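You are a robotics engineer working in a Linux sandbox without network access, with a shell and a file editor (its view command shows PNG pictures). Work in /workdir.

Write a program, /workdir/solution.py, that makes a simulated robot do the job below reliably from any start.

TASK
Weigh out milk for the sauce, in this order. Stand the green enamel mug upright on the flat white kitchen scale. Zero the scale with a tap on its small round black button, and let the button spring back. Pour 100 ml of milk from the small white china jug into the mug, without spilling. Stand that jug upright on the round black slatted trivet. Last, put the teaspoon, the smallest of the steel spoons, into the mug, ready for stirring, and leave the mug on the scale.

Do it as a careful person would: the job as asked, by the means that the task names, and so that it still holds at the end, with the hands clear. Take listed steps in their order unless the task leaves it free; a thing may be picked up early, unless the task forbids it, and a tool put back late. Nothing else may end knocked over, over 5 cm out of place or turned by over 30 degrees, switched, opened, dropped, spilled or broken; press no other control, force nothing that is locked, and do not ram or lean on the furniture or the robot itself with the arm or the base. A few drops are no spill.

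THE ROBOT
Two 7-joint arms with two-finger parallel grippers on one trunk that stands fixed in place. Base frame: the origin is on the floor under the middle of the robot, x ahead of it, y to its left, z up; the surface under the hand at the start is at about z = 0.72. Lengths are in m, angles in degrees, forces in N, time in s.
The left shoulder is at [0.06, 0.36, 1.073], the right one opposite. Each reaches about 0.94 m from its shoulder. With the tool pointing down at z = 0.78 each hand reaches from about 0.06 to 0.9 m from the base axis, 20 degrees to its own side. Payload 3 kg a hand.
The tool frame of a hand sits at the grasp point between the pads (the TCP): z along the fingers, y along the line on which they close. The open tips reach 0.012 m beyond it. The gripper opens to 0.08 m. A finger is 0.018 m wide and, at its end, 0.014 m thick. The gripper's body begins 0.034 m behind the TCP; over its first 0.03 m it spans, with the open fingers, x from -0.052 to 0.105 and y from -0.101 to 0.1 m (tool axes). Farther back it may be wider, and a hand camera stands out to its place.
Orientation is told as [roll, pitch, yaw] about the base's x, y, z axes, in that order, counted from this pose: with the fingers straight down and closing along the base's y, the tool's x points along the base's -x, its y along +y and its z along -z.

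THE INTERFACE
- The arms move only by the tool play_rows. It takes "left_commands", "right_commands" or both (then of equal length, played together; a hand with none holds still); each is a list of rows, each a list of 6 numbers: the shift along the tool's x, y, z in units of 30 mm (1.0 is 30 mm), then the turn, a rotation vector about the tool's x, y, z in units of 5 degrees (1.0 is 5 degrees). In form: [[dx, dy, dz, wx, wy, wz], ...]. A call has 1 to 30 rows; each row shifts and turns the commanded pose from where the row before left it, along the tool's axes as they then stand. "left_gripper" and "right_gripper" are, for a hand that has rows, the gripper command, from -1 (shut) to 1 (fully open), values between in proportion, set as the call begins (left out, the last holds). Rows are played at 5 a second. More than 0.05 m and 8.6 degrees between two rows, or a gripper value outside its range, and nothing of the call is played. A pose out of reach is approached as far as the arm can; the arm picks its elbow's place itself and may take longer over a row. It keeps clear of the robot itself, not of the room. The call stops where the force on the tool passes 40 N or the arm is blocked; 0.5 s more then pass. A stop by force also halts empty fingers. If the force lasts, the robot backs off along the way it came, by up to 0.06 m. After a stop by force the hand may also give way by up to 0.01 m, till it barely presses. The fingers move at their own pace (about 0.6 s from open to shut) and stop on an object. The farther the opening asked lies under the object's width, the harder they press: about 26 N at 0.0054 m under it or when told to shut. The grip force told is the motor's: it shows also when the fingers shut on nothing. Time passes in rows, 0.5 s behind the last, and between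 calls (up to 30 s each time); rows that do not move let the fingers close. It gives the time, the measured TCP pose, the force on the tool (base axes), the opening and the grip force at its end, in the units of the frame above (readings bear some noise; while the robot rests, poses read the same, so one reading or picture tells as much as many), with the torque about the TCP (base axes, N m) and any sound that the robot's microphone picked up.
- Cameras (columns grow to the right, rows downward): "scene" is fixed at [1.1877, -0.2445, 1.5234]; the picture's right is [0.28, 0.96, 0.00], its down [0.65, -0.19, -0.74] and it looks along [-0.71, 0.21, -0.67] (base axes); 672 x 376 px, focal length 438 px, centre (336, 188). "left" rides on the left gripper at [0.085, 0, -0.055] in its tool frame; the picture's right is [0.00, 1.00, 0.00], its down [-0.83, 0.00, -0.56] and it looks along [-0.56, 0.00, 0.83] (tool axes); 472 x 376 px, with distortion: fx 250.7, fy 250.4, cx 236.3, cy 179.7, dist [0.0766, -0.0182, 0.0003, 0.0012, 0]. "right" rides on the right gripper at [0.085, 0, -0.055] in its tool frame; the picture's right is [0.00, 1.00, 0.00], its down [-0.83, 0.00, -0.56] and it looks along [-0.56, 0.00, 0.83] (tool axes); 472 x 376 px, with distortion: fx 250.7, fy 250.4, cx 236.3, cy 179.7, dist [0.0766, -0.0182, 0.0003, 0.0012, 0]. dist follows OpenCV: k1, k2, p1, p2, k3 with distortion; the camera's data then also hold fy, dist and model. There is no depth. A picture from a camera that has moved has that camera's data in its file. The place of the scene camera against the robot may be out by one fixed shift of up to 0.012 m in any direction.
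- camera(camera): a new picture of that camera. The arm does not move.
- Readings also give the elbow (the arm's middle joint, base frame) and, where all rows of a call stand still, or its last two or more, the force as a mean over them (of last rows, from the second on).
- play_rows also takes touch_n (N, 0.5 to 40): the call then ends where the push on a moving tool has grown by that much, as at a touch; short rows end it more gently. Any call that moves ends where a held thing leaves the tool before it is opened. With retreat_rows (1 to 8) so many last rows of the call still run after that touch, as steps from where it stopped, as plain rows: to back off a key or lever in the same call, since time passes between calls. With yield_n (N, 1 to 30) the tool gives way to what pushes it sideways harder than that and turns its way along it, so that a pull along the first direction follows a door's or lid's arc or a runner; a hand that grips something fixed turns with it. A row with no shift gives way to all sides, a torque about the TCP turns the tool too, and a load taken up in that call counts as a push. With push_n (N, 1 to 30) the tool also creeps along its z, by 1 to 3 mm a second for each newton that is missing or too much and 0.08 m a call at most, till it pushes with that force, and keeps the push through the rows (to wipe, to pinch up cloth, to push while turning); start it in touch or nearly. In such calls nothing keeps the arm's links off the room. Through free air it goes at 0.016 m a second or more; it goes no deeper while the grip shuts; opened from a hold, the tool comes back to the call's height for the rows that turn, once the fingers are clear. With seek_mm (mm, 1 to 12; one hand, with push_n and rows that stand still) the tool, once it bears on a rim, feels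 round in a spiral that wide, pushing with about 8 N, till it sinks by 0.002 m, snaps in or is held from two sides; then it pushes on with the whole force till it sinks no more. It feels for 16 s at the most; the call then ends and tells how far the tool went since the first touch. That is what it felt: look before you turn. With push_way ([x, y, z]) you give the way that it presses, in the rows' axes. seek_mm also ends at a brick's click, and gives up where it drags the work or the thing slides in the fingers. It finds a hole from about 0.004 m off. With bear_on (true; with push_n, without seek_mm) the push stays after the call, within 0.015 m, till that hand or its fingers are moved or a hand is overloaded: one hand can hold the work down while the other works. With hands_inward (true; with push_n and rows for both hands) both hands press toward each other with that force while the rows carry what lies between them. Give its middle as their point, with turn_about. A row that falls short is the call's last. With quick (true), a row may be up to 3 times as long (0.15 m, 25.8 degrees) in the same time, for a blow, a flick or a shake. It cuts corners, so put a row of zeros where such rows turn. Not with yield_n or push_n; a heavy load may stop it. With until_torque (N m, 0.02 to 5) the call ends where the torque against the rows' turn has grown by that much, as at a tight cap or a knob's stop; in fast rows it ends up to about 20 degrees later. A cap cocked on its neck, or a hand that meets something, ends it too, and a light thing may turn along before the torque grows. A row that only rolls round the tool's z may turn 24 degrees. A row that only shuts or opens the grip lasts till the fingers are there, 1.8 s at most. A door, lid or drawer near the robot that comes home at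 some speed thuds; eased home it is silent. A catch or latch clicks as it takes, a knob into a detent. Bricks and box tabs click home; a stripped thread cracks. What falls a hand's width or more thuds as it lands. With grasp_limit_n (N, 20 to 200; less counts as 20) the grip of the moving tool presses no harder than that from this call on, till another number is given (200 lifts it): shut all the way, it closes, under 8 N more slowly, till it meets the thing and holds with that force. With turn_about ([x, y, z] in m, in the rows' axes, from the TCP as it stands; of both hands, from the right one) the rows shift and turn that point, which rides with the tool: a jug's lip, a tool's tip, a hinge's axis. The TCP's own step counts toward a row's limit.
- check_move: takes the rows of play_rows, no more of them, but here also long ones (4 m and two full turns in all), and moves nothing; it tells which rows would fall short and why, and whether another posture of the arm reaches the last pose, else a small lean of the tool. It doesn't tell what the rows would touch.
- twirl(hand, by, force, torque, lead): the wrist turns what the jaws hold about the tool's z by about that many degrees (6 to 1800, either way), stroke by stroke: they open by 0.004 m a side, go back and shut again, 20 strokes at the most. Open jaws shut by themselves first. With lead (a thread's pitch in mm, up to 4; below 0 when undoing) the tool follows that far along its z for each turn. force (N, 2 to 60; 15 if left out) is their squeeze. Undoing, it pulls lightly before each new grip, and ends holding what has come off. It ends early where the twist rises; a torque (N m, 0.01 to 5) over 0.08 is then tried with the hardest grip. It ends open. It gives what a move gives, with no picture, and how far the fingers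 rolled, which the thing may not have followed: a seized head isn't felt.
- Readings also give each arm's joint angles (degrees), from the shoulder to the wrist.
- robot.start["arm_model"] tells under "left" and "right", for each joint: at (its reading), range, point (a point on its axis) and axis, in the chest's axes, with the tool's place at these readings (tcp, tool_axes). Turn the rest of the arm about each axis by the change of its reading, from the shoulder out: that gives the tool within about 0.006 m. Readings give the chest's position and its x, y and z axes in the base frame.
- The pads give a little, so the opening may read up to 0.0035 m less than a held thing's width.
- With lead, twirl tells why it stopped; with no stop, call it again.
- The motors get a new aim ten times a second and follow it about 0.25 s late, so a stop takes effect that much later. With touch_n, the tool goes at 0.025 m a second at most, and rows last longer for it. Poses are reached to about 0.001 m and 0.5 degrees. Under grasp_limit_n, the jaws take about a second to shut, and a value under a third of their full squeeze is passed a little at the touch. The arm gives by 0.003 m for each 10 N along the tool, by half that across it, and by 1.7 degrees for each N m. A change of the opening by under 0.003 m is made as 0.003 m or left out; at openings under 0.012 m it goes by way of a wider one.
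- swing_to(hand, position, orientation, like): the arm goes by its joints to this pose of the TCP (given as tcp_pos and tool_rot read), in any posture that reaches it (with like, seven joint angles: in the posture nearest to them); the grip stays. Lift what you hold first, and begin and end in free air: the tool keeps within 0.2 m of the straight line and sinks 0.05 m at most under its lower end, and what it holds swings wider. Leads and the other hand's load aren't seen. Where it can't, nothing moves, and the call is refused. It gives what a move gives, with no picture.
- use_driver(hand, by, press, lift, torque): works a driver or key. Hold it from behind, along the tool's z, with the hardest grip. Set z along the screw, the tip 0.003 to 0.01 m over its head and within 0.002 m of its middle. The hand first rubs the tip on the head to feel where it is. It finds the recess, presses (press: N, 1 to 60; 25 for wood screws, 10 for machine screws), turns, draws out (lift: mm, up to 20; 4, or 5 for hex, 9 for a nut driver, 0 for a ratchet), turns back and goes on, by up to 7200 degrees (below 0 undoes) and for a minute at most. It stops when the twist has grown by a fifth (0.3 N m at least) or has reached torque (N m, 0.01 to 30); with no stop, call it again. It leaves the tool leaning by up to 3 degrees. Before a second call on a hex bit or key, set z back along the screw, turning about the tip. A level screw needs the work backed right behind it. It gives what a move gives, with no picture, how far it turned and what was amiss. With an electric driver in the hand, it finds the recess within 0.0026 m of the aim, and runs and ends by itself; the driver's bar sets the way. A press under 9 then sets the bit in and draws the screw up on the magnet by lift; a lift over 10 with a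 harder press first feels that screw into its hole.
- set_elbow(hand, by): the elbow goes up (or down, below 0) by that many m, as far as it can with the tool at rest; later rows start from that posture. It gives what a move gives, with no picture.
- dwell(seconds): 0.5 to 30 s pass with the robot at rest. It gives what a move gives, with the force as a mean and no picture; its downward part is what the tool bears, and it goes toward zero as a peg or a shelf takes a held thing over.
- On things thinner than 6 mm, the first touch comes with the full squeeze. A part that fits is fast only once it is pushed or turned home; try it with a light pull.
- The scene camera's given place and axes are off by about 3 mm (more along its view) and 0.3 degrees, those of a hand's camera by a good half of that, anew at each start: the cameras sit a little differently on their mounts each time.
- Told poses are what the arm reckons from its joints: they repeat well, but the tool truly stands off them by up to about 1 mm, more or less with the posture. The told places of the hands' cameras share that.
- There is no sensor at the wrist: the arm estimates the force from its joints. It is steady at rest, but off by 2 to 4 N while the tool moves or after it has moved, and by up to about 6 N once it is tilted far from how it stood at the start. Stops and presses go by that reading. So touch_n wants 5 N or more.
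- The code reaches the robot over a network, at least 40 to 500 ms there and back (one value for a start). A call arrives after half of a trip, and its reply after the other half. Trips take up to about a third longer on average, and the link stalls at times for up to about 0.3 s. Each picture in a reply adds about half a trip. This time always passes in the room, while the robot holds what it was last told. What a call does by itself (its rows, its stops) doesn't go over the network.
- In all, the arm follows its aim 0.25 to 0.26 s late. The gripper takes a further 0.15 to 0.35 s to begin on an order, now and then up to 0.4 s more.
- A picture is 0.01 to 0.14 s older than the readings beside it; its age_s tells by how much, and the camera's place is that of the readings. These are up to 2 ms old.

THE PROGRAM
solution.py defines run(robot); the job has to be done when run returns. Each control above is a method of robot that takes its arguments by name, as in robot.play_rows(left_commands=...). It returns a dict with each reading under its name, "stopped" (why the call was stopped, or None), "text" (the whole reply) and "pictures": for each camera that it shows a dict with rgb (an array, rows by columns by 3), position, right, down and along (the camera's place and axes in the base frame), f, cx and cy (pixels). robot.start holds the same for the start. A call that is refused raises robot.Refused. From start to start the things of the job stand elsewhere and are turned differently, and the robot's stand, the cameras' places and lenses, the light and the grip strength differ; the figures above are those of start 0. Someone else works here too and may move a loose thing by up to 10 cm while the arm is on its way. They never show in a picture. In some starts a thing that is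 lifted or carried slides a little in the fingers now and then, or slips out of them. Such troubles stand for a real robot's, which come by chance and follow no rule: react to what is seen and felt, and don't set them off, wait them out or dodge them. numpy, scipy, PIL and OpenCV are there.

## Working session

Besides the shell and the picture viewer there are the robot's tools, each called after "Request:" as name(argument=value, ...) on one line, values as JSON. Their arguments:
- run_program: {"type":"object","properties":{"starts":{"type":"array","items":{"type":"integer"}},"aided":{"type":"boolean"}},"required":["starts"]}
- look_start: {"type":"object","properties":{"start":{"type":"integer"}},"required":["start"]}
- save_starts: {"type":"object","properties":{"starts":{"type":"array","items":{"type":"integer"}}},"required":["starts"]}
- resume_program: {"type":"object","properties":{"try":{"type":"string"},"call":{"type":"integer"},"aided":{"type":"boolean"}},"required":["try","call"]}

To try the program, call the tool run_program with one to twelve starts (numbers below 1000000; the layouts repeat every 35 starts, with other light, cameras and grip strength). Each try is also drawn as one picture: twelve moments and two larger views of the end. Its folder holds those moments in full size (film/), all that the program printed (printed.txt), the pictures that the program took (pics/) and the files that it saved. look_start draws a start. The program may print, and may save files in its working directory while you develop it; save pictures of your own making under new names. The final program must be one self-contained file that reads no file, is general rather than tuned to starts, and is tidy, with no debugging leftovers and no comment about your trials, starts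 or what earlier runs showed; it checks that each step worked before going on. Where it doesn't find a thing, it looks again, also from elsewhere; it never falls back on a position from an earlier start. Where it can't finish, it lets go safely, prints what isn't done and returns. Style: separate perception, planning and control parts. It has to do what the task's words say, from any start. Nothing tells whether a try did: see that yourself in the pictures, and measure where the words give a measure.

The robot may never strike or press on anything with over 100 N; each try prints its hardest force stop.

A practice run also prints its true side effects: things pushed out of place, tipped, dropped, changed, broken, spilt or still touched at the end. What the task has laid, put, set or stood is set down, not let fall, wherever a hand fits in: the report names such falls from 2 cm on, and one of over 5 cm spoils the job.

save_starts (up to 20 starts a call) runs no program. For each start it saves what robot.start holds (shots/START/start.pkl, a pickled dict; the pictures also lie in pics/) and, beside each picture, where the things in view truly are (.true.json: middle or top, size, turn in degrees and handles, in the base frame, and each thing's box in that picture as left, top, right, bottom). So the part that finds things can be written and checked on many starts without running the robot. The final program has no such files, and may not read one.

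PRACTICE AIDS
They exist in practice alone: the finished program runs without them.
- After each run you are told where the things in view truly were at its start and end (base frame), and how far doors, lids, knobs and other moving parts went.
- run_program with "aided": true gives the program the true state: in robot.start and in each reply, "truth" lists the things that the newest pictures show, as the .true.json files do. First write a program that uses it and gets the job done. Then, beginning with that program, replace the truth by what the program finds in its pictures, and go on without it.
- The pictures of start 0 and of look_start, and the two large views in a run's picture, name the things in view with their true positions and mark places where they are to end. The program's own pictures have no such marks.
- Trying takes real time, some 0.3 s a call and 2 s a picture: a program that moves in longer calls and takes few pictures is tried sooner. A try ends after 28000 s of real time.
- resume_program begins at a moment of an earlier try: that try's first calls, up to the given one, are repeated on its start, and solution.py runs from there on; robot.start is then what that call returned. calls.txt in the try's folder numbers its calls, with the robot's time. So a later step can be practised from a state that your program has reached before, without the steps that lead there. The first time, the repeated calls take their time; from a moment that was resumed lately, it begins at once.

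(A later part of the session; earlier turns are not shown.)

Request:
run_program(starts=[1012,1013,1014,1015,1016,1017,1018,1019,1020,1021,1022,1023], aided=false)

```text
start 1012: the program ran to its end; ended at 381 s after 219 calls; force stops 0; side effects: none; picture: runs/041_start1012/film.png
truly, at the start (base frame, m): enamel mug middle [0.303, 0.116, 0.76], turned -108.0 degrees; kitchen scale pan top [0.643, 0.145, 0.738], turned -90.0 degrees; kitchen scale tare button middle [0.539, 0.09, 0.739], slid to -0.0 (shut 0.0, open 0.002); milk jug middle [0.295, -0.143, 0.77], turned 155.0 degrees; trivet top [0.374, -0.406, 0.738], turned 69.0 degrees; teaspoon middle [0.348, 0.259, 0.727], turned 134.0 degrees; ladle middle [0.66, 0.4, 0.764], turned 180.0 degrees; serving spoon middle [0.66, 0.3, 0.731], turned 180.0 degrees; mortar middle [0.725, -0.075, 0.765], turned 180.0 degrees; kitchen scale middle [0.625, 0.145, 0.729], turned -90.0 degrees; groundnut bowl middle [0.575, -0.05, 0.754], turned 180.0 degrees; salt dish middle [0.685, -0.22, 0.743], turned 180.0 degrees
truly, at the end (base frame, m): enamel mug middle [0.629, 0.158, 0.778], turned 118.0 degrees; kitchen scale pan top [0.643, 0.145, 0.738], turned -90.0 degrees; kitchen scale tare button middle [0.539, 0.09, 0.739], slid to -0.0 (shut 0.0, open 0.002); milk jug middle [0.381, -0.422, 0.788], turned -60.0 degrees; trivet top [0.374, -0.406, 0.738], turned 69.0 degrees; teaspoon middle [0.638, 0.16, 0.795], turned -101.0 degrees; trivet middle [0.374, -0.406, 0.729], turned 69.0 degrees; ladle middle [0.66, 0.4, 0.764], turned 180.0 degrees
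truly, parts that move: kitchen scale tare button slides from 0 (shut) to 2 (open) mm: -0 at the start, -0 to -0 on the way, -0 at the end; dial turns from 0 (shut) to 355 (open) degrees: 0 at the start, 0 to 0 on the way, 0 at the end; front left ring knob turns from 0 (shut) to 160 (open) degrees: 0 at the start, 0 to 0 on the way, 0 at the end; back left ring knob turns from 0 (shut) to 160 (open) degrees: 0 at the start, 0 to 0 on the way, 0 at the end
Done: stand the mug on the scale
Done: zero the scale
Done: pour 100 ml of milk
Done: stand the jug on the trivet
Done: put the teaspoon into the mug
Done: see that all is in place

start 1013: the program ran to its end; ended at 314 s after 187 calls; force stops 0; side effects: none; picture: runs/041_start1013/film.png
truly, at the start (base frame, m): enamel mug middle [0.518, 0.165, 0.76], turned -43.0 degrees; kitchen scale pan top [0.743, 0.145, 0.738], turned -90.0 degrees; kitchen scale tare button middle [0.639, 0.09, 0.739], slid to -0.0 (shut 0.0, open 0.002); milk jug middle [0.488, 0.003, 0.77], turned -42.0 degrees; trivet top [0.495, -0.332, 0.738], turned -76.0 degrees; teaspoon middle [0.362, 0.42, 0.727], turned -63.0 degrees; groundnut bowl middle [0.675, -0.05, 0.754], turned 180.0 degrees
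truly, at the end (base frame, m): enamel mug middle [0.728, 0.155, 0.778], turned 123.0 degrees; kitchen scale pan top [0.743, 0.145, 0.738], turned -90.0 degrees; kitchen scale tare button middle [0.639, 0.09, 0.739], slid to -0.0 (shut 0.0, open 0.002); milk jug middle [0.496, -0.298, 0.788], turned 31.0 degrees; trivet top [0.495, -0.332, 0.738], turned -76.0 degrees; teaspoon middle [0.75, 0.129, 0.796], turned 141.0 degrees; trivet middle [0.495, -0.332, 0.729], turned -76.0 degrees
truly, parts that move: kitchen scale tare button slides from 0 (shut) to 2 (open) mm: -0 at the start, -0 to -0 on the way, -0 at the end; dial turns from 0 (shut) to 355 (open) degrees: 0 at the start, 0 to 0 on the way, 0 at the end; front left ring knob turns from 0 (shut) to 160 (open) degrees: 0 at the start, 0 to 0 on the way, 0 at the end
Done: stand the mug on the scale
Done: zero the scale
Done: pour 100 ml of milk
Done: stand the jug on the trivet
Done: put the teaspoon into the mug
Done: see that all is in place

start 1014: the program ran to its end; ended at 420 s after 227 calls; force stops 0; side effects: none; picture: runs/041_start1014/film.png
truly, at the start (base frame, m): enamel mug middle [0.436, 0.245, 0.76], turned 3.0 degrees; kitchen scale pan top [0.693, 0.195, 0.738], turned -90.0 degrees; kitchen scale tare button middle [0.589, 0.14, 0.739], slid to -0.0 (shut 0.0, open 0.002); milk jug middle [0.34, 0.094, 0.77], turned -7.0 degrees; trivet top [0.404, -0.431, 0.738], turned 154.0 degrees; teaspoon middle [0.406, 0.484, 0.727], turned 79.0 degrees; ladle middle [0.71, 0.45, 0.764], turned 180.0 degrees; groundnut bowl middle [0.625, 0.0, 0.754], turned 180.0 degrees; serving spoon middle [0.71, 0.35, 0.731], turned 180.0 degrees
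truly, at the end (base frame, m): enamel mug middle [0.683, 0.21, 0.778], turned 113.0 degrees; kitchen scale pan top [0.693, 0.195, 0.738], turned -90.0 degrees; kitchen scale tare button middle [0.589, 0.14, 0.739], slid to -0.0 (shut 0.0, open 0.002); milk jug middle [0.42, -0.431, 0.788], turned 0.0 degrees; trivet top [0.404, -0.431, 0.738], turned 154.0 degrees; teaspoon middle [0.674, 0.185, 0.796], turned 40.0 degrees; trivet middle [0.404, -0.431, 0.729], turned 154.0 degrees
truly, parts that move: kitchen scale tare button slides from 0 (shut) to 2 (open) mm: -0 at the start, -0 to -0 on the way, -0 at the end; dial turns from 0 (shut) to 355 (open) degrees: 0 at the start, 0 to 0 on the way, 0 at the end; back left ring knob turns from 0 (shut) to 160 (open) degrees: 0 at the start, 0 to 0 on the way, 0 at the end; front left ring knob turns from 0 (shut) to 160 (open) degrees: 0 at the start, 0 to 0 on the way, 0 at the end
Done: stand the mug on the scale
Done: zero the scale
Done: pour 100 ml of milk
Done: stand the jug on the trivet
Done: put the teaspoon into the mug
Done: see that all is in place

start 1015: the program ran to its end; ended at 386 s after 207 calls; force stops 0; side effects: none; picture: runs/041_start1015/film.png
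truly, at the start (base frame, m): enamel mug middle [0.486, 0.269, 0.76], turned -173.0 degrees; kitchen scale pan top [0.793, 0.095, 0.738], turned -90.0 degrees; kitchen scale tare button middle [0.689, 0.04, 0.739], slid to -0.0 (shut 0.0, open 0.002); milk jug middle [0.439, 0.046, 0.77], turned -140.0 degrees; trivet top [0.566, -0.355, 0.738], turned 111.0 degrees; teaspoon middle [0.486, 0.389, 0.727], turned -141.0 degrees; groundnut bowl middle [0.725, -0.1, 0.754], turned 180.0 degrees; trivet middle [0.566, -0.355, 0.729], turned 111.0 degrees; ladle middle [0.81, 0.35, 0.764], turned 180.0 degrees
truly, at the end (base frame, m): enamel mug middle [0.779, 0.105, 0.778], turned 126.0 degrees; kitchen scale tare button middle [0.689, 0.04, 0.739], slid to -0.0 (shut 0.0, open 0.002); milk jug middle [0.547, -0.354, 0.788], turned -180.0 degrees; teaspoon middle [0.782, 0.075, 0.796], turned 81.0 degrees
truly, parts that move: kitchen scale tare button slides from 0 (shut) to 2 (open) mm: -0 at the start, -0 to -0 on the way, -0 at the end; dial turns from 0 (shut) to 355 (open) degrees: 0 at the start, 0 to 0 on the way, 0 at the end; front left ring knob turns from 0 (shut) to 160 (open) degrees: 0 at the start, 0 to 0 on the way, 0 at the end
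Done: stand the mug on the scale
Done: zero the scale
Done: pour 100 ml of milk
Done: stand the jug on the trivet
Done: put the teaspoon into the mug
Done: see that all is in place

start 1016: the program ran to its end; ended at 450 s after 203 calls; force stops 0; side effects: none; picture: runs/041_start1016/film.png
truly, at the start (base frame, m): enamel mug middle [0.288, 0.118, 0.76], turned -169.0 degrees; kitchen scale pan top [0.643, 0.095, 0.738], turned -90.0 degrees; kitchen scale tare button middle [0.539, 0.04, 0.739], slid to -0.0 (shut 0.0, open 0.002); milk jug middle [0.317, -0.043, 0.77], turned 20.0 degrees; trivet top [0.367, -0.466, 0.738], turned 143.0 degrees; teaspoon middle [0.423, 0.247, 0.727], turned -112.0 degrees; groundnut bowl middle [0.575, -0.1, 0.754], turned 180.0 degrees; mortar middle [0.725, -0.125, 0.765], turned 180.0 degrees; salt dish middle [0.685, -0.27, 0.743], turned 180.0 degrees; ladle middle [0.66, 0.35, 0.764], turned 180.0 degrees; bowl of boiled managu middle [0.655, -0.45, 0.76], turned 180.0 degrees; serving spoon middle [0.66, 0.25, 0.731], turned 180.0 degrees
truly, at the end (base frame, m): enamel mug middle [0.628, 0.107, 0.778], turned 122.0 degrees; kitchen scale pan top [0.643, 0.095, 0.738], turned -90.0 degrees; kitchen scale tare button middle [0.539, 0.04, 0.739], slid to -0.0 (shut 0.0, open 0.002); milk jug middle [0.378, -0.473, 0.788], turned -30.0 degrees; trivet top [0.367, -0.466, 0.738], turned 143.0 degrees; teaspoon middle [0.622, 0.084, 0.796], turned 41.0 degrees; trivet middle [0.367, -0.466, 0.729], turned 143.0 degrees
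truly, parts that move: kitchen scale tare button slides from 0 (shut) to 2 (open) mm: -0 at the start, -0 to -0 on the way, -0 at the end; dial turns from 0 (shut) to 355 (open) degrees: 0 at the start, 0 to 0 on the way, 0 at the end; front left ring knob turns from 0 (shut) to 160 (open) degrees: 0 at the start, 0 to 0 on the way, 0 at the end; back left ring knob turns from 0 (shut) to 160 (open) degrees: 0 at the start, 0 to 0 on the way, 0 at the end
Done: stand the mug on the scale
Done: zero the scale
Done: pour 100 ml of milk
Done: stand the jug on the trivet
Done: put the teaspoon into the mug
Done: see that all is in place

start 1017: the program ran to its end; ended at 421 s after 194 calls; force stops 0; side effects: none; picture: runs/041_start1017/film.png
truly, at the start (base frame, m): enamel mug middle [0.412, 0.072, 0.76], turned 117.0 degrees; kitchen scale pan top [0.743, 0.145, 0.738], turned -90.0 degrees; kitchen scale tare button middle [0.639, 0.09, 0.739], slid to -0.0 (shut 0.0, open 0.002); milk jug middle [0.367, -0.09, 0.77], turned -114.0 degrees; trivet top [0.447, -0.326, 0.738], turned 138.0 degrees; teaspoon middle [0.399, 0.33, 0.727], turned 122.0 degrees; groundnut bowl middle [0.675, -0.05, 0.754], turned 180.0 degrees; trivet middle [0.447, -0.326, 0.729], turned 138.0 degrees; ladle middle [0.76, 0.4, 0.764], turned 180.0 degrees; serving spoon middle [0.76, 0.3, 0.731], turned 180.0 degrees
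truly, at the end (base frame, m): enamel mug middle [0.727, 0.158, 0.778], turned 119.0 degrees; kitchen scale pan top [0.743, 0.145, 0.738], turned -90.0 degrees; kitchen scale tare button middle [0.639, 0.09, 0.739], slid to -0.0 (shut 0.0, open 0.002); milk jug middle [0.462, -0.325, 0.788], turned 0.0 degrees; teaspoon middle [0.74, 0.129, 0.795], turned 121.0 degrees; trivet middle [0.447, -0.326, 0.729], turned 138.0 degrees
truly, parts that move: kitchen scale tare button slides from 0 (shut) to 2 (open) mm: -0 at the start, -0 to -0 on the way, -0 at the end; left table drawer slides from 0 (shut) to 320 (open) mm: 0 at the start, 0 to 0 on the way, 0 at the end; right table drawer slides from 0 (shut) to 320 (open) mm: -0 at the start, -0 to -0 on the way, -0 at the end; dial turns from 0 (shut) to 355 (open) degrees: 0 at the start, 0 to 0 on the way, 0 at the end
Done: stand the mug on the scale
Done: zero the scale
Done: pour 100 ml of milk
Done: stand the jug on the trivet
Trying again: the spoon is not where it was.
Done: put the teaspoon into the mug
Done: see that all is in place

start 1018: the program ran to its end; ended at 423 s after 207 calls; force stops 0; side effects: none; picture: runs/041_start1018/film.png
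truly, at the start (base frame, m): enamel mug middle [0.507, 0.169, 0.76], turned -43.0 degrees; kitchen scale pan top [0.843, 0.045, 0.738], turned -90.0 degrees; kitchen scale tare button middle [0.739, -0.01, 0.739], slid to -0.0 (shut 0.0, open 0.002); milk jug middle [0.548, -0.136, 0.77], turned -133.0 degrees; trivet top [0.561, -0.372, 0.738], turned -139.0 degrees; teaspoon middle [0.595, 0.276, 0.727], turned -172.0 degrees; trivet middle [0.561, -0.372, 0.729], turned -139.0 degrees; groundnut bowl middle [0.775, -0.15, 0.754], turned 180.0 degrees; ladle middle [0.86, 0.3, 0.764], turned 180.0 degrees; serving spoon middle [0.86, 0.2, 0.731], turned 180.0 degrees
truly, at the end (base frame, m): enamel mug middle [0.813, 0.069, 0.778], turned 102.0 degrees; kitchen scale pan top [0.843, 0.045, 0.738], turned -90.0 degrees; kitchen scale tare button middle [0.739, -0.01, 0.739], slid to -0.0 (shut 0.0, open 0.002); milk jug middle [0.549, -0.388, 0.788], turned -120.0 degrees; teaspoon middle [0.824, 0.044, 0.794], turned 139.0 degrees
truly, parts that move: kitchen scale tare button slides from 0 (shut) to 2 (open) mm: -0 at the start, -0 to -0 on the way, -0 at the end; dial turns from 0 (shut) to 355 (open) degrees: 0 at the start, 0 to 0 on the way, 0 at the end; left table drawer slides from 0 (shut) to 320 (open) mm: 0 at the start, 0 to 0 on the way, 0 at the end; right table drawer slides from 0 (shut) to 320 (open) mm: -0 at the start, -0 to -0 on the way, -0 at the end
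Done: stand the mug on the scale
Done: zero the scale
Done: pour 100 ml of milk
Done: stand the jug on the trivet
Done: put the teaspoon into the mug
Done: see that all is in place

start 1019: the program ran to its end; ended at 487 s after 261 calls; force stops 0; side effects: none; picture: runs/041_start1019/film.png
truly, at the start (base frame, m): enamel mug middle [0.251, 0.006, 0.76], turned 102.0 degrees; kitchen scale pan top [0.643, 0.145, 0.738], turned -90.0 degrees; kitchen scale tare button middle [0.539, 0.09, 0.739], slid to -0.0 (shut 0.0, open 0.002); milk jug middle [0.399, -0.056, 0.77], turned -11.0 degrees; trivet top [0.405, -0.33, 0.738], turned -53.0 degrees; teaspoon middle [0.271, 0.421, 0.727], turned -111.0 degrees; groundnut bowl middle [0.575, -0.05, 0.754], turned 180.0 degrees; ladle middle [0.66, 0.4, 0.764], turned 180.0 degrees; mortar middle [0.725, -0.075, 0.765], turned 180.0 degrees; salt dish middle [0.685, -0.22, 0.743], turned 180.0 degrees; serving spoon middle [0.66, 0.3, 0.731], turned 180.0 degrees; kitchen scale middle [0.625, 0.145, 0.729], turned -90.0 degrees; trivet middle [0.405, -0.33, 0.729], turned -53.0 degrees; bowl of boiled managu middle [0.655, -0.4, 0.76], turned 180.0 degrees; utensil crock middle [0.9, 0.27, 0.8], turned 180.0 degrees; pestle middle [0.775, 0.13, 0.739], turned -85.0 degrees
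truly, at the end (base frame, m): enamel mug middle [0.63, 0.157, 0.778], turned 119.0 degrees; kitchen scale pan top [0.643, 0.145, 0.738], turned -90.0 degrees; kitchen scale tare button middle [0.539, 0.09, 0.739], slid to -0.0 (shut 0.0, open 0.002); milk jug middle [0.423, -0.328, 0.788], turned 0.0 degrees; teaspoon middle [0.647, 0.156, 0.795], turned -139.0 degrees; trivet middle [0.405, -0.33, 0.729], turned -53.0 degrees; ladle middle [0.66, 0.4, 0.764], turned 180.0 degrees
truly, parts that move: kitchen scale tare button slides from 0 (shut) to 2 (open) mm: -0 at the start, -0 to -0 on the way, -0 at the end; left table drawer slides from 0 (shut) to 320 (open) mm: 0 at the start, 0 to 0 on the way, 0 at the end; right table drawer slides from 0 (shut) to 320 (open) mm: -0 at the start, -0 to -0 on the way, -0 at the end; dial turns from 0 (shut) to 355 (open) degrees: 0 at the start, 0 to 0 on the way, 0 at the end
Trying again: the mug slipped out.
Done: stand the mug on the scale
Done: zero the scale
Done: pour 100 ml of milk
Done: stand the jug on the trivet
Done: put the teaspoon into the mug
Done: see that all is in place

start 1020: the program ran to its end; ended at 438 s after 247 calls; force stops 0; side effects: none; picture: runs/041_start1020/film.png
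truly, at the start (base frame, m): enamel mug middle [0.365, 0.213, 0.76], turned 144.0 degrees; kitchen scale pan top [0.643, 0.145, 0.738], turned -90.0 degrees; kitchen scale tare button middle [0.539, 0.09, 0.739], slid to -0.0 (shut 0.0, open 0.002); milk jug middle [0.492, -0.208, 0.77], turned 19.0 degrees; trivet top [0.391, -0.453, 0.738], turned 115.0 degrees; teaspoon middle [0.462, 0.369, 0.727], turned -93.0 degrees; mortar middle [0.725, -0.075, 0.765], turned 180.0 degrees; groundnut bowl middle [0.575, -0.05, 0.754], turned 180.0 degrees; salt dish middle [0.685, -0.22, 0.743], turned 180.0 degrees; ladle middle [0.66, 0.4, 0.764], turned 180.0 degrees; bowl of boiled managu middle [0.655, -0.4, 0.76], turned 180.0 degrees; serving spoon middle [0.66, 0.3, 0.731], turned 180.0 degrees; pestle middle [0.775, 0.13, 0.739], turned -85.0 degrees; kitchen scale middle [0.625, 0.145, 0.729], turned -90.0 degrees
truly, at the end (base frame, m): enamel mug middle [0.629, 0.159, 0.778], turned 116.0 degrees; kitchen scale pan top [0.643, 0.145, 0.738], turned -90.0 degrees; kitchen scale tare button middle [0.539, 0.09, 0.739], slid to -0.0 (shut 0.0, open 0.002); milk jug middle [0.408, -0.452, 0.788], turned 0.0 degrees; trivet top [0.391, -0.453, 0.738], turned 115.0 degrees; teaspoon middle [0.65, 0.153, 0.795], turned -137.0 degrees; trivet middle [0.391, -0.453, 0.729], turned 115.0 degrees; ladle middle [0.66, 0.4, 0.764], turned 180.0 degrees
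truly, parts that move: kitchen scale tare button slides from 0 (shut) to 2 (open) mm: -0 at the start, -0 to -0 on the way, -0 at the end; dial turns from 0 (shut) to 355 (open) degrees: 0 at the start, 0 to 0 on the way, 0 at the end; front left ring knob turns from 0 (shut) to 160 (open) degrees: 0 at the start, 0 to 0 on the way, 0 at the end; back left ring knob turns from 0 (shut) to 160 (open) degrees: 0 at the start, 0 to 0 on the way, 0 at the end
Done: stand the mug on the scale
Trying again: the mug is not where it was.
Done: zero the scale
Done: pour 100 ml of milk
Done: stand the jug on the trivet
Trying again: the spoon is not where it was.
Done: put the teaspoon into the mug
Done: see that all is in place

start 1021: the program ran to its end; ended at 532 s after 274 calls; force stops 0; side effects: none; picture: runs/041_start1021/film.png
truly, at the start (base frame, m): enamel mug middle [0.266, 0.133, 0.76], turned -99.0 degrees; kitchen scale pan top [0.643, 0.195, 0.738], turned -90.0 degrees; kitchen scale tare button middle [0.539, 0.14, 0.739], slid to -0.0 (shut 0.0, open 0.002); milk jug middle [0.413, 0.049, 0.77], turned -94.0 degrees; trivet top [0.38, -0.248, 0.738], turned -176.0 degrees; teaspoon middle [0.274, 0.546, 0.727], turned 74.0 degrees; groundnut bowl middle [0.575, 0.0, 0.754], turned 180.0 degrees; ladle middle [0.66, 0.45, 0.764], turned 180.0 degrees; serving spoon middle [0.66, 0.35, 0.731], turned 180.0 degrees; mortar middle [0.725, -0.025, 0.765], turned 180.0 degrees; kitchen scale middle [0.625, 0.195, 0.729], turned -90.0 degrees
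truly, at the end (base frame, m): enamel mug middle [0.628, 0.206, 0.778], turned 124.0 degrees; kitchen scale pan top [0.643, 0.195, 0.738], turned -90.0 degrees; kitchen scale tare button middle [0.539, 0.14, 0.739], slid to -0.0 (shut 0.0, open 0.002); milk jug middle [0.364, -0.248, 0.788], turned 179.0 degrees; teaspoon middle [0.643, 0.206, 0.794], turned -117.0 degrees; ladle middle [0.66, 0.45, 0.764], turned 180.0 degrees; trivet middle [0.38, -0.248, 0.729], turned -176.0 degrees; front left ring knob middle [0.567, -0.605, 0.767], turned to 0.0 degrees (shut 0.0, open 160.0)
truly, parts that move: kitchen scale tare button slides from 0 (shut) to 2 (open) mm: -0 at the start, -0 to -0 on the way, -0 at the end; front left ring knob turns from 0 (shut) to 160 (open) degrees: 0 at the start, 0 to 0 on the way, 0 at the end; dial turns from 0 (shut) to 355 (open) degrees: 0 at the start, 0 to 0 on the way, 0 at the end
Trying again: the mug is not where it was.
Trying again: the mug is not where it was.
Done: stand the mug on the scale
Done: zero the scale
Done: pour 100 ml of milk
Done: stand the jug on the trivet
Trying again: the spoon slipped out.
Trying again: the spoon slipped out.
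Done: put the teaspoon into the mug
Done: see that all is in place

start 1022: the program ran to its end; ended at 520 s after 250 calls; force stops 1, the hardest at 40 N; side effects: none; picture: runs/041_start1022/film.png
truly, at the start (base frame, m): enamel mug middle [0.262, 0.084, 0.76], turned 88.0 degrees; kitchen scale pan top [0.643, 0.145, 0.738], turned -90.0 degrees; kitchen scale tare button middle [0.539, 0.09, 0.739], slid to -0.0 (shut 0.0, open 0.002); milk jug middle [0.355, -0.067, 0.77], turned 80.0 degrees; trivet top [0.356, -0.38, 0.738], turned 114.0 degrees; teaspoon middle [0.436, 0.289, 0.727], turned -10.0 degrees; mortar middle [0.725, -0.075, 0.765], turned 180.0 degrees; groundnut bowl middle [0.575, -0.05, 0.754], turned 180.0 degrees; salt dish middle [0.685, -0.22, 0.743], turned 180.0 degrees; bowl of boiled managu middle [0.655, -0.4, 0.76], turned 180.0 degrees; ladle middle [0.66, 0.4, 0.764], turned 180.0 degrees; serving spoon middle [0.66, 0.3, 0.731], turned 180.0 degrees; kitchen scale middle [0.625, 0.145, 0.729], turned -90.0 degrees; pestle middle [0.775, 0.13, 0.739], turned -85.0 degrees
truly, at the end (base frame, m): enamel mug middle [0.629, 0.157, 0.778], turned 119.0 degrees; kitchen scale pan top [0.643, 0.145, 0.738], turned -90.0 degrees; kitchen scale tare button middle [0.539, 0.09, 0.739], slid to -0.0 (shut 0.0, open 0.002); milk jug middle [0.355, -0.361, 0.788], turned 90.0 degrees; trivet top [0.356, -0.38, 0.738], turned 114.0 degrees; teaspoon middle [0.643, 0.159, 0.795], turned -119.0 degrees; trivet middle [0.356, -0.38, 0.729], turned 114.0 degrees; ladle middle [0.66, 0.4, 0.764], turned 180.0 degrees
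truly, parts that move: kitchen scale tare button slides from 0 (shut) to 2 (open) mm: -0 at the start, -0 to -0 on the way, -0 at the end; dial turns from 0 (shut) to 355 (open) degrees: 0 at the start, 0 to 0 on the way, 0 at the end; front left ring knob turns from 0 (shut) to 160 (open) degrees: 0 at the start, 0 to 0 on the way, 0 at the end
Done: stand the mug on the scale
Done: zero the scale
Done: pour 100 ml of milk
Done: stand the jug on the trivet
Trying again: the fingers missed the spoon.
Done: put the teaspoon into the mug
Done: see that all is in place

start 1023: the program ran to its end; ended at 381 s after 216 calls; force stops 0; side effects: none; picture: runs/041_start1023/film.png
truly, at the start (base frame, m): enamel mug middle [0.492, 0.074, 0.76], turned 74.0 degrees; kitchen scale pan top [0.843, 0.045, 0.738], turned -90.0 degrees; kitchen scale tare button middle [0.739, -0.01, 0.739], slid to -0.0 (shut 0.0, open 0.002); milk jug middle [0.582, -0.145, 0.77], turned -112.0 degrees; trivet top [0.509, -0.458, 0.738], turned 116.0 degrees; teaspoon middle [0.555, 0.336, 0.727], turned 156.0 degrees; trivet middle [0.509, -0.458, 0.729], turned 116.0 degrees; ladle middle [0.86, 0.3, 0.764], turned 180.0 degrees
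truly, at the end (base frame, m): enamel mug middle [0.813, 0.065, 0.778], turned 115.0 degrees; kitchen scale pan top [0.843, 0.045, 0.738], turned -90.0 degrees; kitchen scale tare button middle [0.739, -0.01, 0.739], slid to -0.0 (shut 0.0, open 0.002); milk jug middle [0.502, -0.471, 0.788], turned -120.0 degrees; teaspoon middle [0.831, 0.041, 0.795], turned 140.0 degrees; trivet middle [0.509, -0.458, 0.729], turned 116.0 degrees
truly, parts that move: kitchen scale tare button slides from 0 (shut) to 2 (open) mm: -0 at the start, -0 to -0 on the way, -0 at the end; dial turns from 0 (shut) to 355 (open) degrees: 0 at the start, 0 to 0 on the way, 0 at the end
Done: stand the mug on the scale
Done: zero the scale
Done: pour 100 ml of milk
Done: stand the jug on the trivet
Done: put the teaspoon into the mug
Done: see that all is in place
```

```bash
cd /workdir/dev && cat t_milk.py && OMP_NUM_THREADS=1 python t_milk.py 041_ ; cd ..; grep -n -i -E "stop|force" runs/041_start1022/calls.txt | head; tail -70 runs/041_start1022/calls.txt | cut -c1-200
```

```text
"""Readings of the display in the saved pictures of final-build tries (scale pose from the layout's truth)."""
from runlib import *
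import json, os
D=Display()
def scale_of(start):
    for f in glob.glob(f'/workdir/shots/{start%35}/**/*.true.json',recursive=True):
        T=json.load(open(f)); T=T if isinstance(T,list) else T.get('things',T)
        for t in T:
            if t['name']=='kitchen scale pan':
                p=t.get('top') or t.get('centre'); return make_pose((p[0]-0.018,p[1],TABLE))
def pview(f):
    pic={k:(np.array(v) if isinstance(v,list) else v) for k,v in json.load(open(f[:-4]+'.json')).items()}
    pic['rgb']=cv2.imread(f)[...,::-1]
    A=np.array([pic['right'],pic['down'],pic['along']]).T
    C=np.array([[0,1,0],[-0.827,0,-0.562],[-0.562,0,0.827]]).T
    R=A@C.T@TOOL_AXES
    hand=pose_from(pic['position']-R@CAMERA_PLACE,R)
    return View(pic,hand,0.08),hand
def pics(run):
    return sorted((f for f in glob.glob(f'/workdir/runs/{run}/pics/*.png') if not os.path.basename(f).startswith('000')),key=lambda f:int(os.path.basename(f).split('_')[0]))
if __name__=='__main__':
    ims=[]
    for d in sorted(sum([glob.glob(f'/workdir/runs/{p}*') for p in sys.argv[1:]],[])):
        run=os.path.basename(d); sc=scale_of(int(run.split('start')[1])); seq=[]
        for f in pics(run):
            pos=np.array(json.load(open(f[:-4]+'.json'))['position'])
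            if np.linalg.norm(pos-to_world(sc,SCALE_DISPLAY))>0.36: continue
            v,_=pview(f); g=D.read(v,sc)
            if g is not None: seq.append((int(os.path.basename(f).split('_')[0]),g,v))
        vals=[g for _,g,_ in seq]
        print(run,[g for i,g in enumerate(vals) if not i or g!=vals[i-1]])
        before=[s for s in seq if 90<s[1]<115][-1:]
        for n,g,v in before+seq[-1:]: ims.append(label(cv2.copyMakeBorder(warp(v,sc),20,0,0,4,0),f'{run[9:]} #{n}'))
    sheet(ims,6,'/workdir/view/a.png')
041_start1012 [140, 0, 2, 10, 21, 34, 48, 64, 79, 89, 94, 98, 99, 101, 102, 126]
041_start1013 [0, 140, 0, 2, 10, 21, 34, 47, 62, 78, 88, 94, 98, 101, 102, 126]
041_start1014 [140, 0, 3, 11, 22, 34, 48, 64, 79, 88, 94, 97, 101, 103, 127]
041_start1015 [140, 0, 8, 20, 32, 46, 62, 78, 89, 95, 99, 101, 102, 126]
041_start1016 [140, 0, 3, 13, 25, 39, 53, 70, 86, 94, 99, 101, 102, 126]
041_start1017 [140, 0, 4, 15, 27, 40, 55, 72, 87, 94, 99, 102, 103, 128]
041_start1018 [0, 140, 0, 3, 13, 25, 38, 53, 69, 85, 94, 96, 100, 103, 105, 129]
041_start1019 [0, 140, 0, 2, 9, 20, 33, 46, 62, 78, 89, 95, 98, 100, 101, 102, 104, 128]
041_start1020 [140, 139, 0, 140, 0, 2, 10, 20, 32, 46, 61, 77, 88, 93, 96, 99, 101, 103, 127]
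041_start1021 [140, 0, 2, 10, 22, 34, 49, 64, 80, 89, 96, 99, 101, 102, 126]
041_start1022 [140, 0, 2, 11, 22, 35, 51, 67, 83, 92, 97, 100, 101, 102, 126]
041_start1023 [0, 140, 0, 2, 12, 22, 35, 48, 64, 79, 90, 95, 97, 100, 101, 102, 126]
181 341.2 s play_rows
182 341.4 s camera
183 344.0 s play_rows
184 346.7 s swing_to
185 348.4 s play_rows
186 348.7 s camera
187 353.9 s play_rows
188 356.3 s swing_to
189 359.3 s swing_to
190 361.4 s play_rows
191 361.7 s camera
192 363.9 s play_rows
193 364.1 s camera
194 367.2 s play_rows
195 368.4 s play_rows
196 370.4 s play_rows
197 373.5 s play_rows
198 376.1 s play_rows
199 381.6 s play_rows
200 387.1 s swing_to
201 389.4 s swing_to
202 391.2 s play_rows
203 391.4 s camera
204 415.3 s play_rows
205 417.1 s swing_to
206 419.2 s play_rows
207 419.4 s camera
208 421.7 s play_rows
209 421.9 s camera
210 425.0 s play_rows
211 426.9 s play_rows
212 428.7 s play_rows
213 432.0 s play_rows
214 437.6 s play_rows
215 438.7 s play_rows
216 440.4 s play_rows
217 443.2 s play_rows
218 445.2 s play_rows
219 448.3 s play_rows
220 448.5 s camera
221 452.7 s play_rows
222 455.5 s swing_to
223 458.2 s swing_to
224 462.5 s swing_to
225 464.8 s play_rows
226 465.0 s camera
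227 467.3 s play_rows
228 467.5 s camera
229 470.5 s play_rows
230 472.4 s play_rows
231 474.2 s play_rows
232 478.2 s play_rows
233 481.7 s play_rows
234 484.5 s play_rows
235 484.7 s camera
236 490.6 s play_rows
237 492.5 s play_rows
238 495.6 s play_rows
239 497.6 s play_rows
240 500.9 s swing_to
241 503.3 s swing_to
242 505.2 s play_rows
243 505.5 s camera
244 509.4 s play_rows
245 511.9 s swing_to
246 513.5 s swing_to
247 515.2 s play_rows
248 515.5 s camera
249 518.3 s play_rows
250 519.8 s swing_to
```

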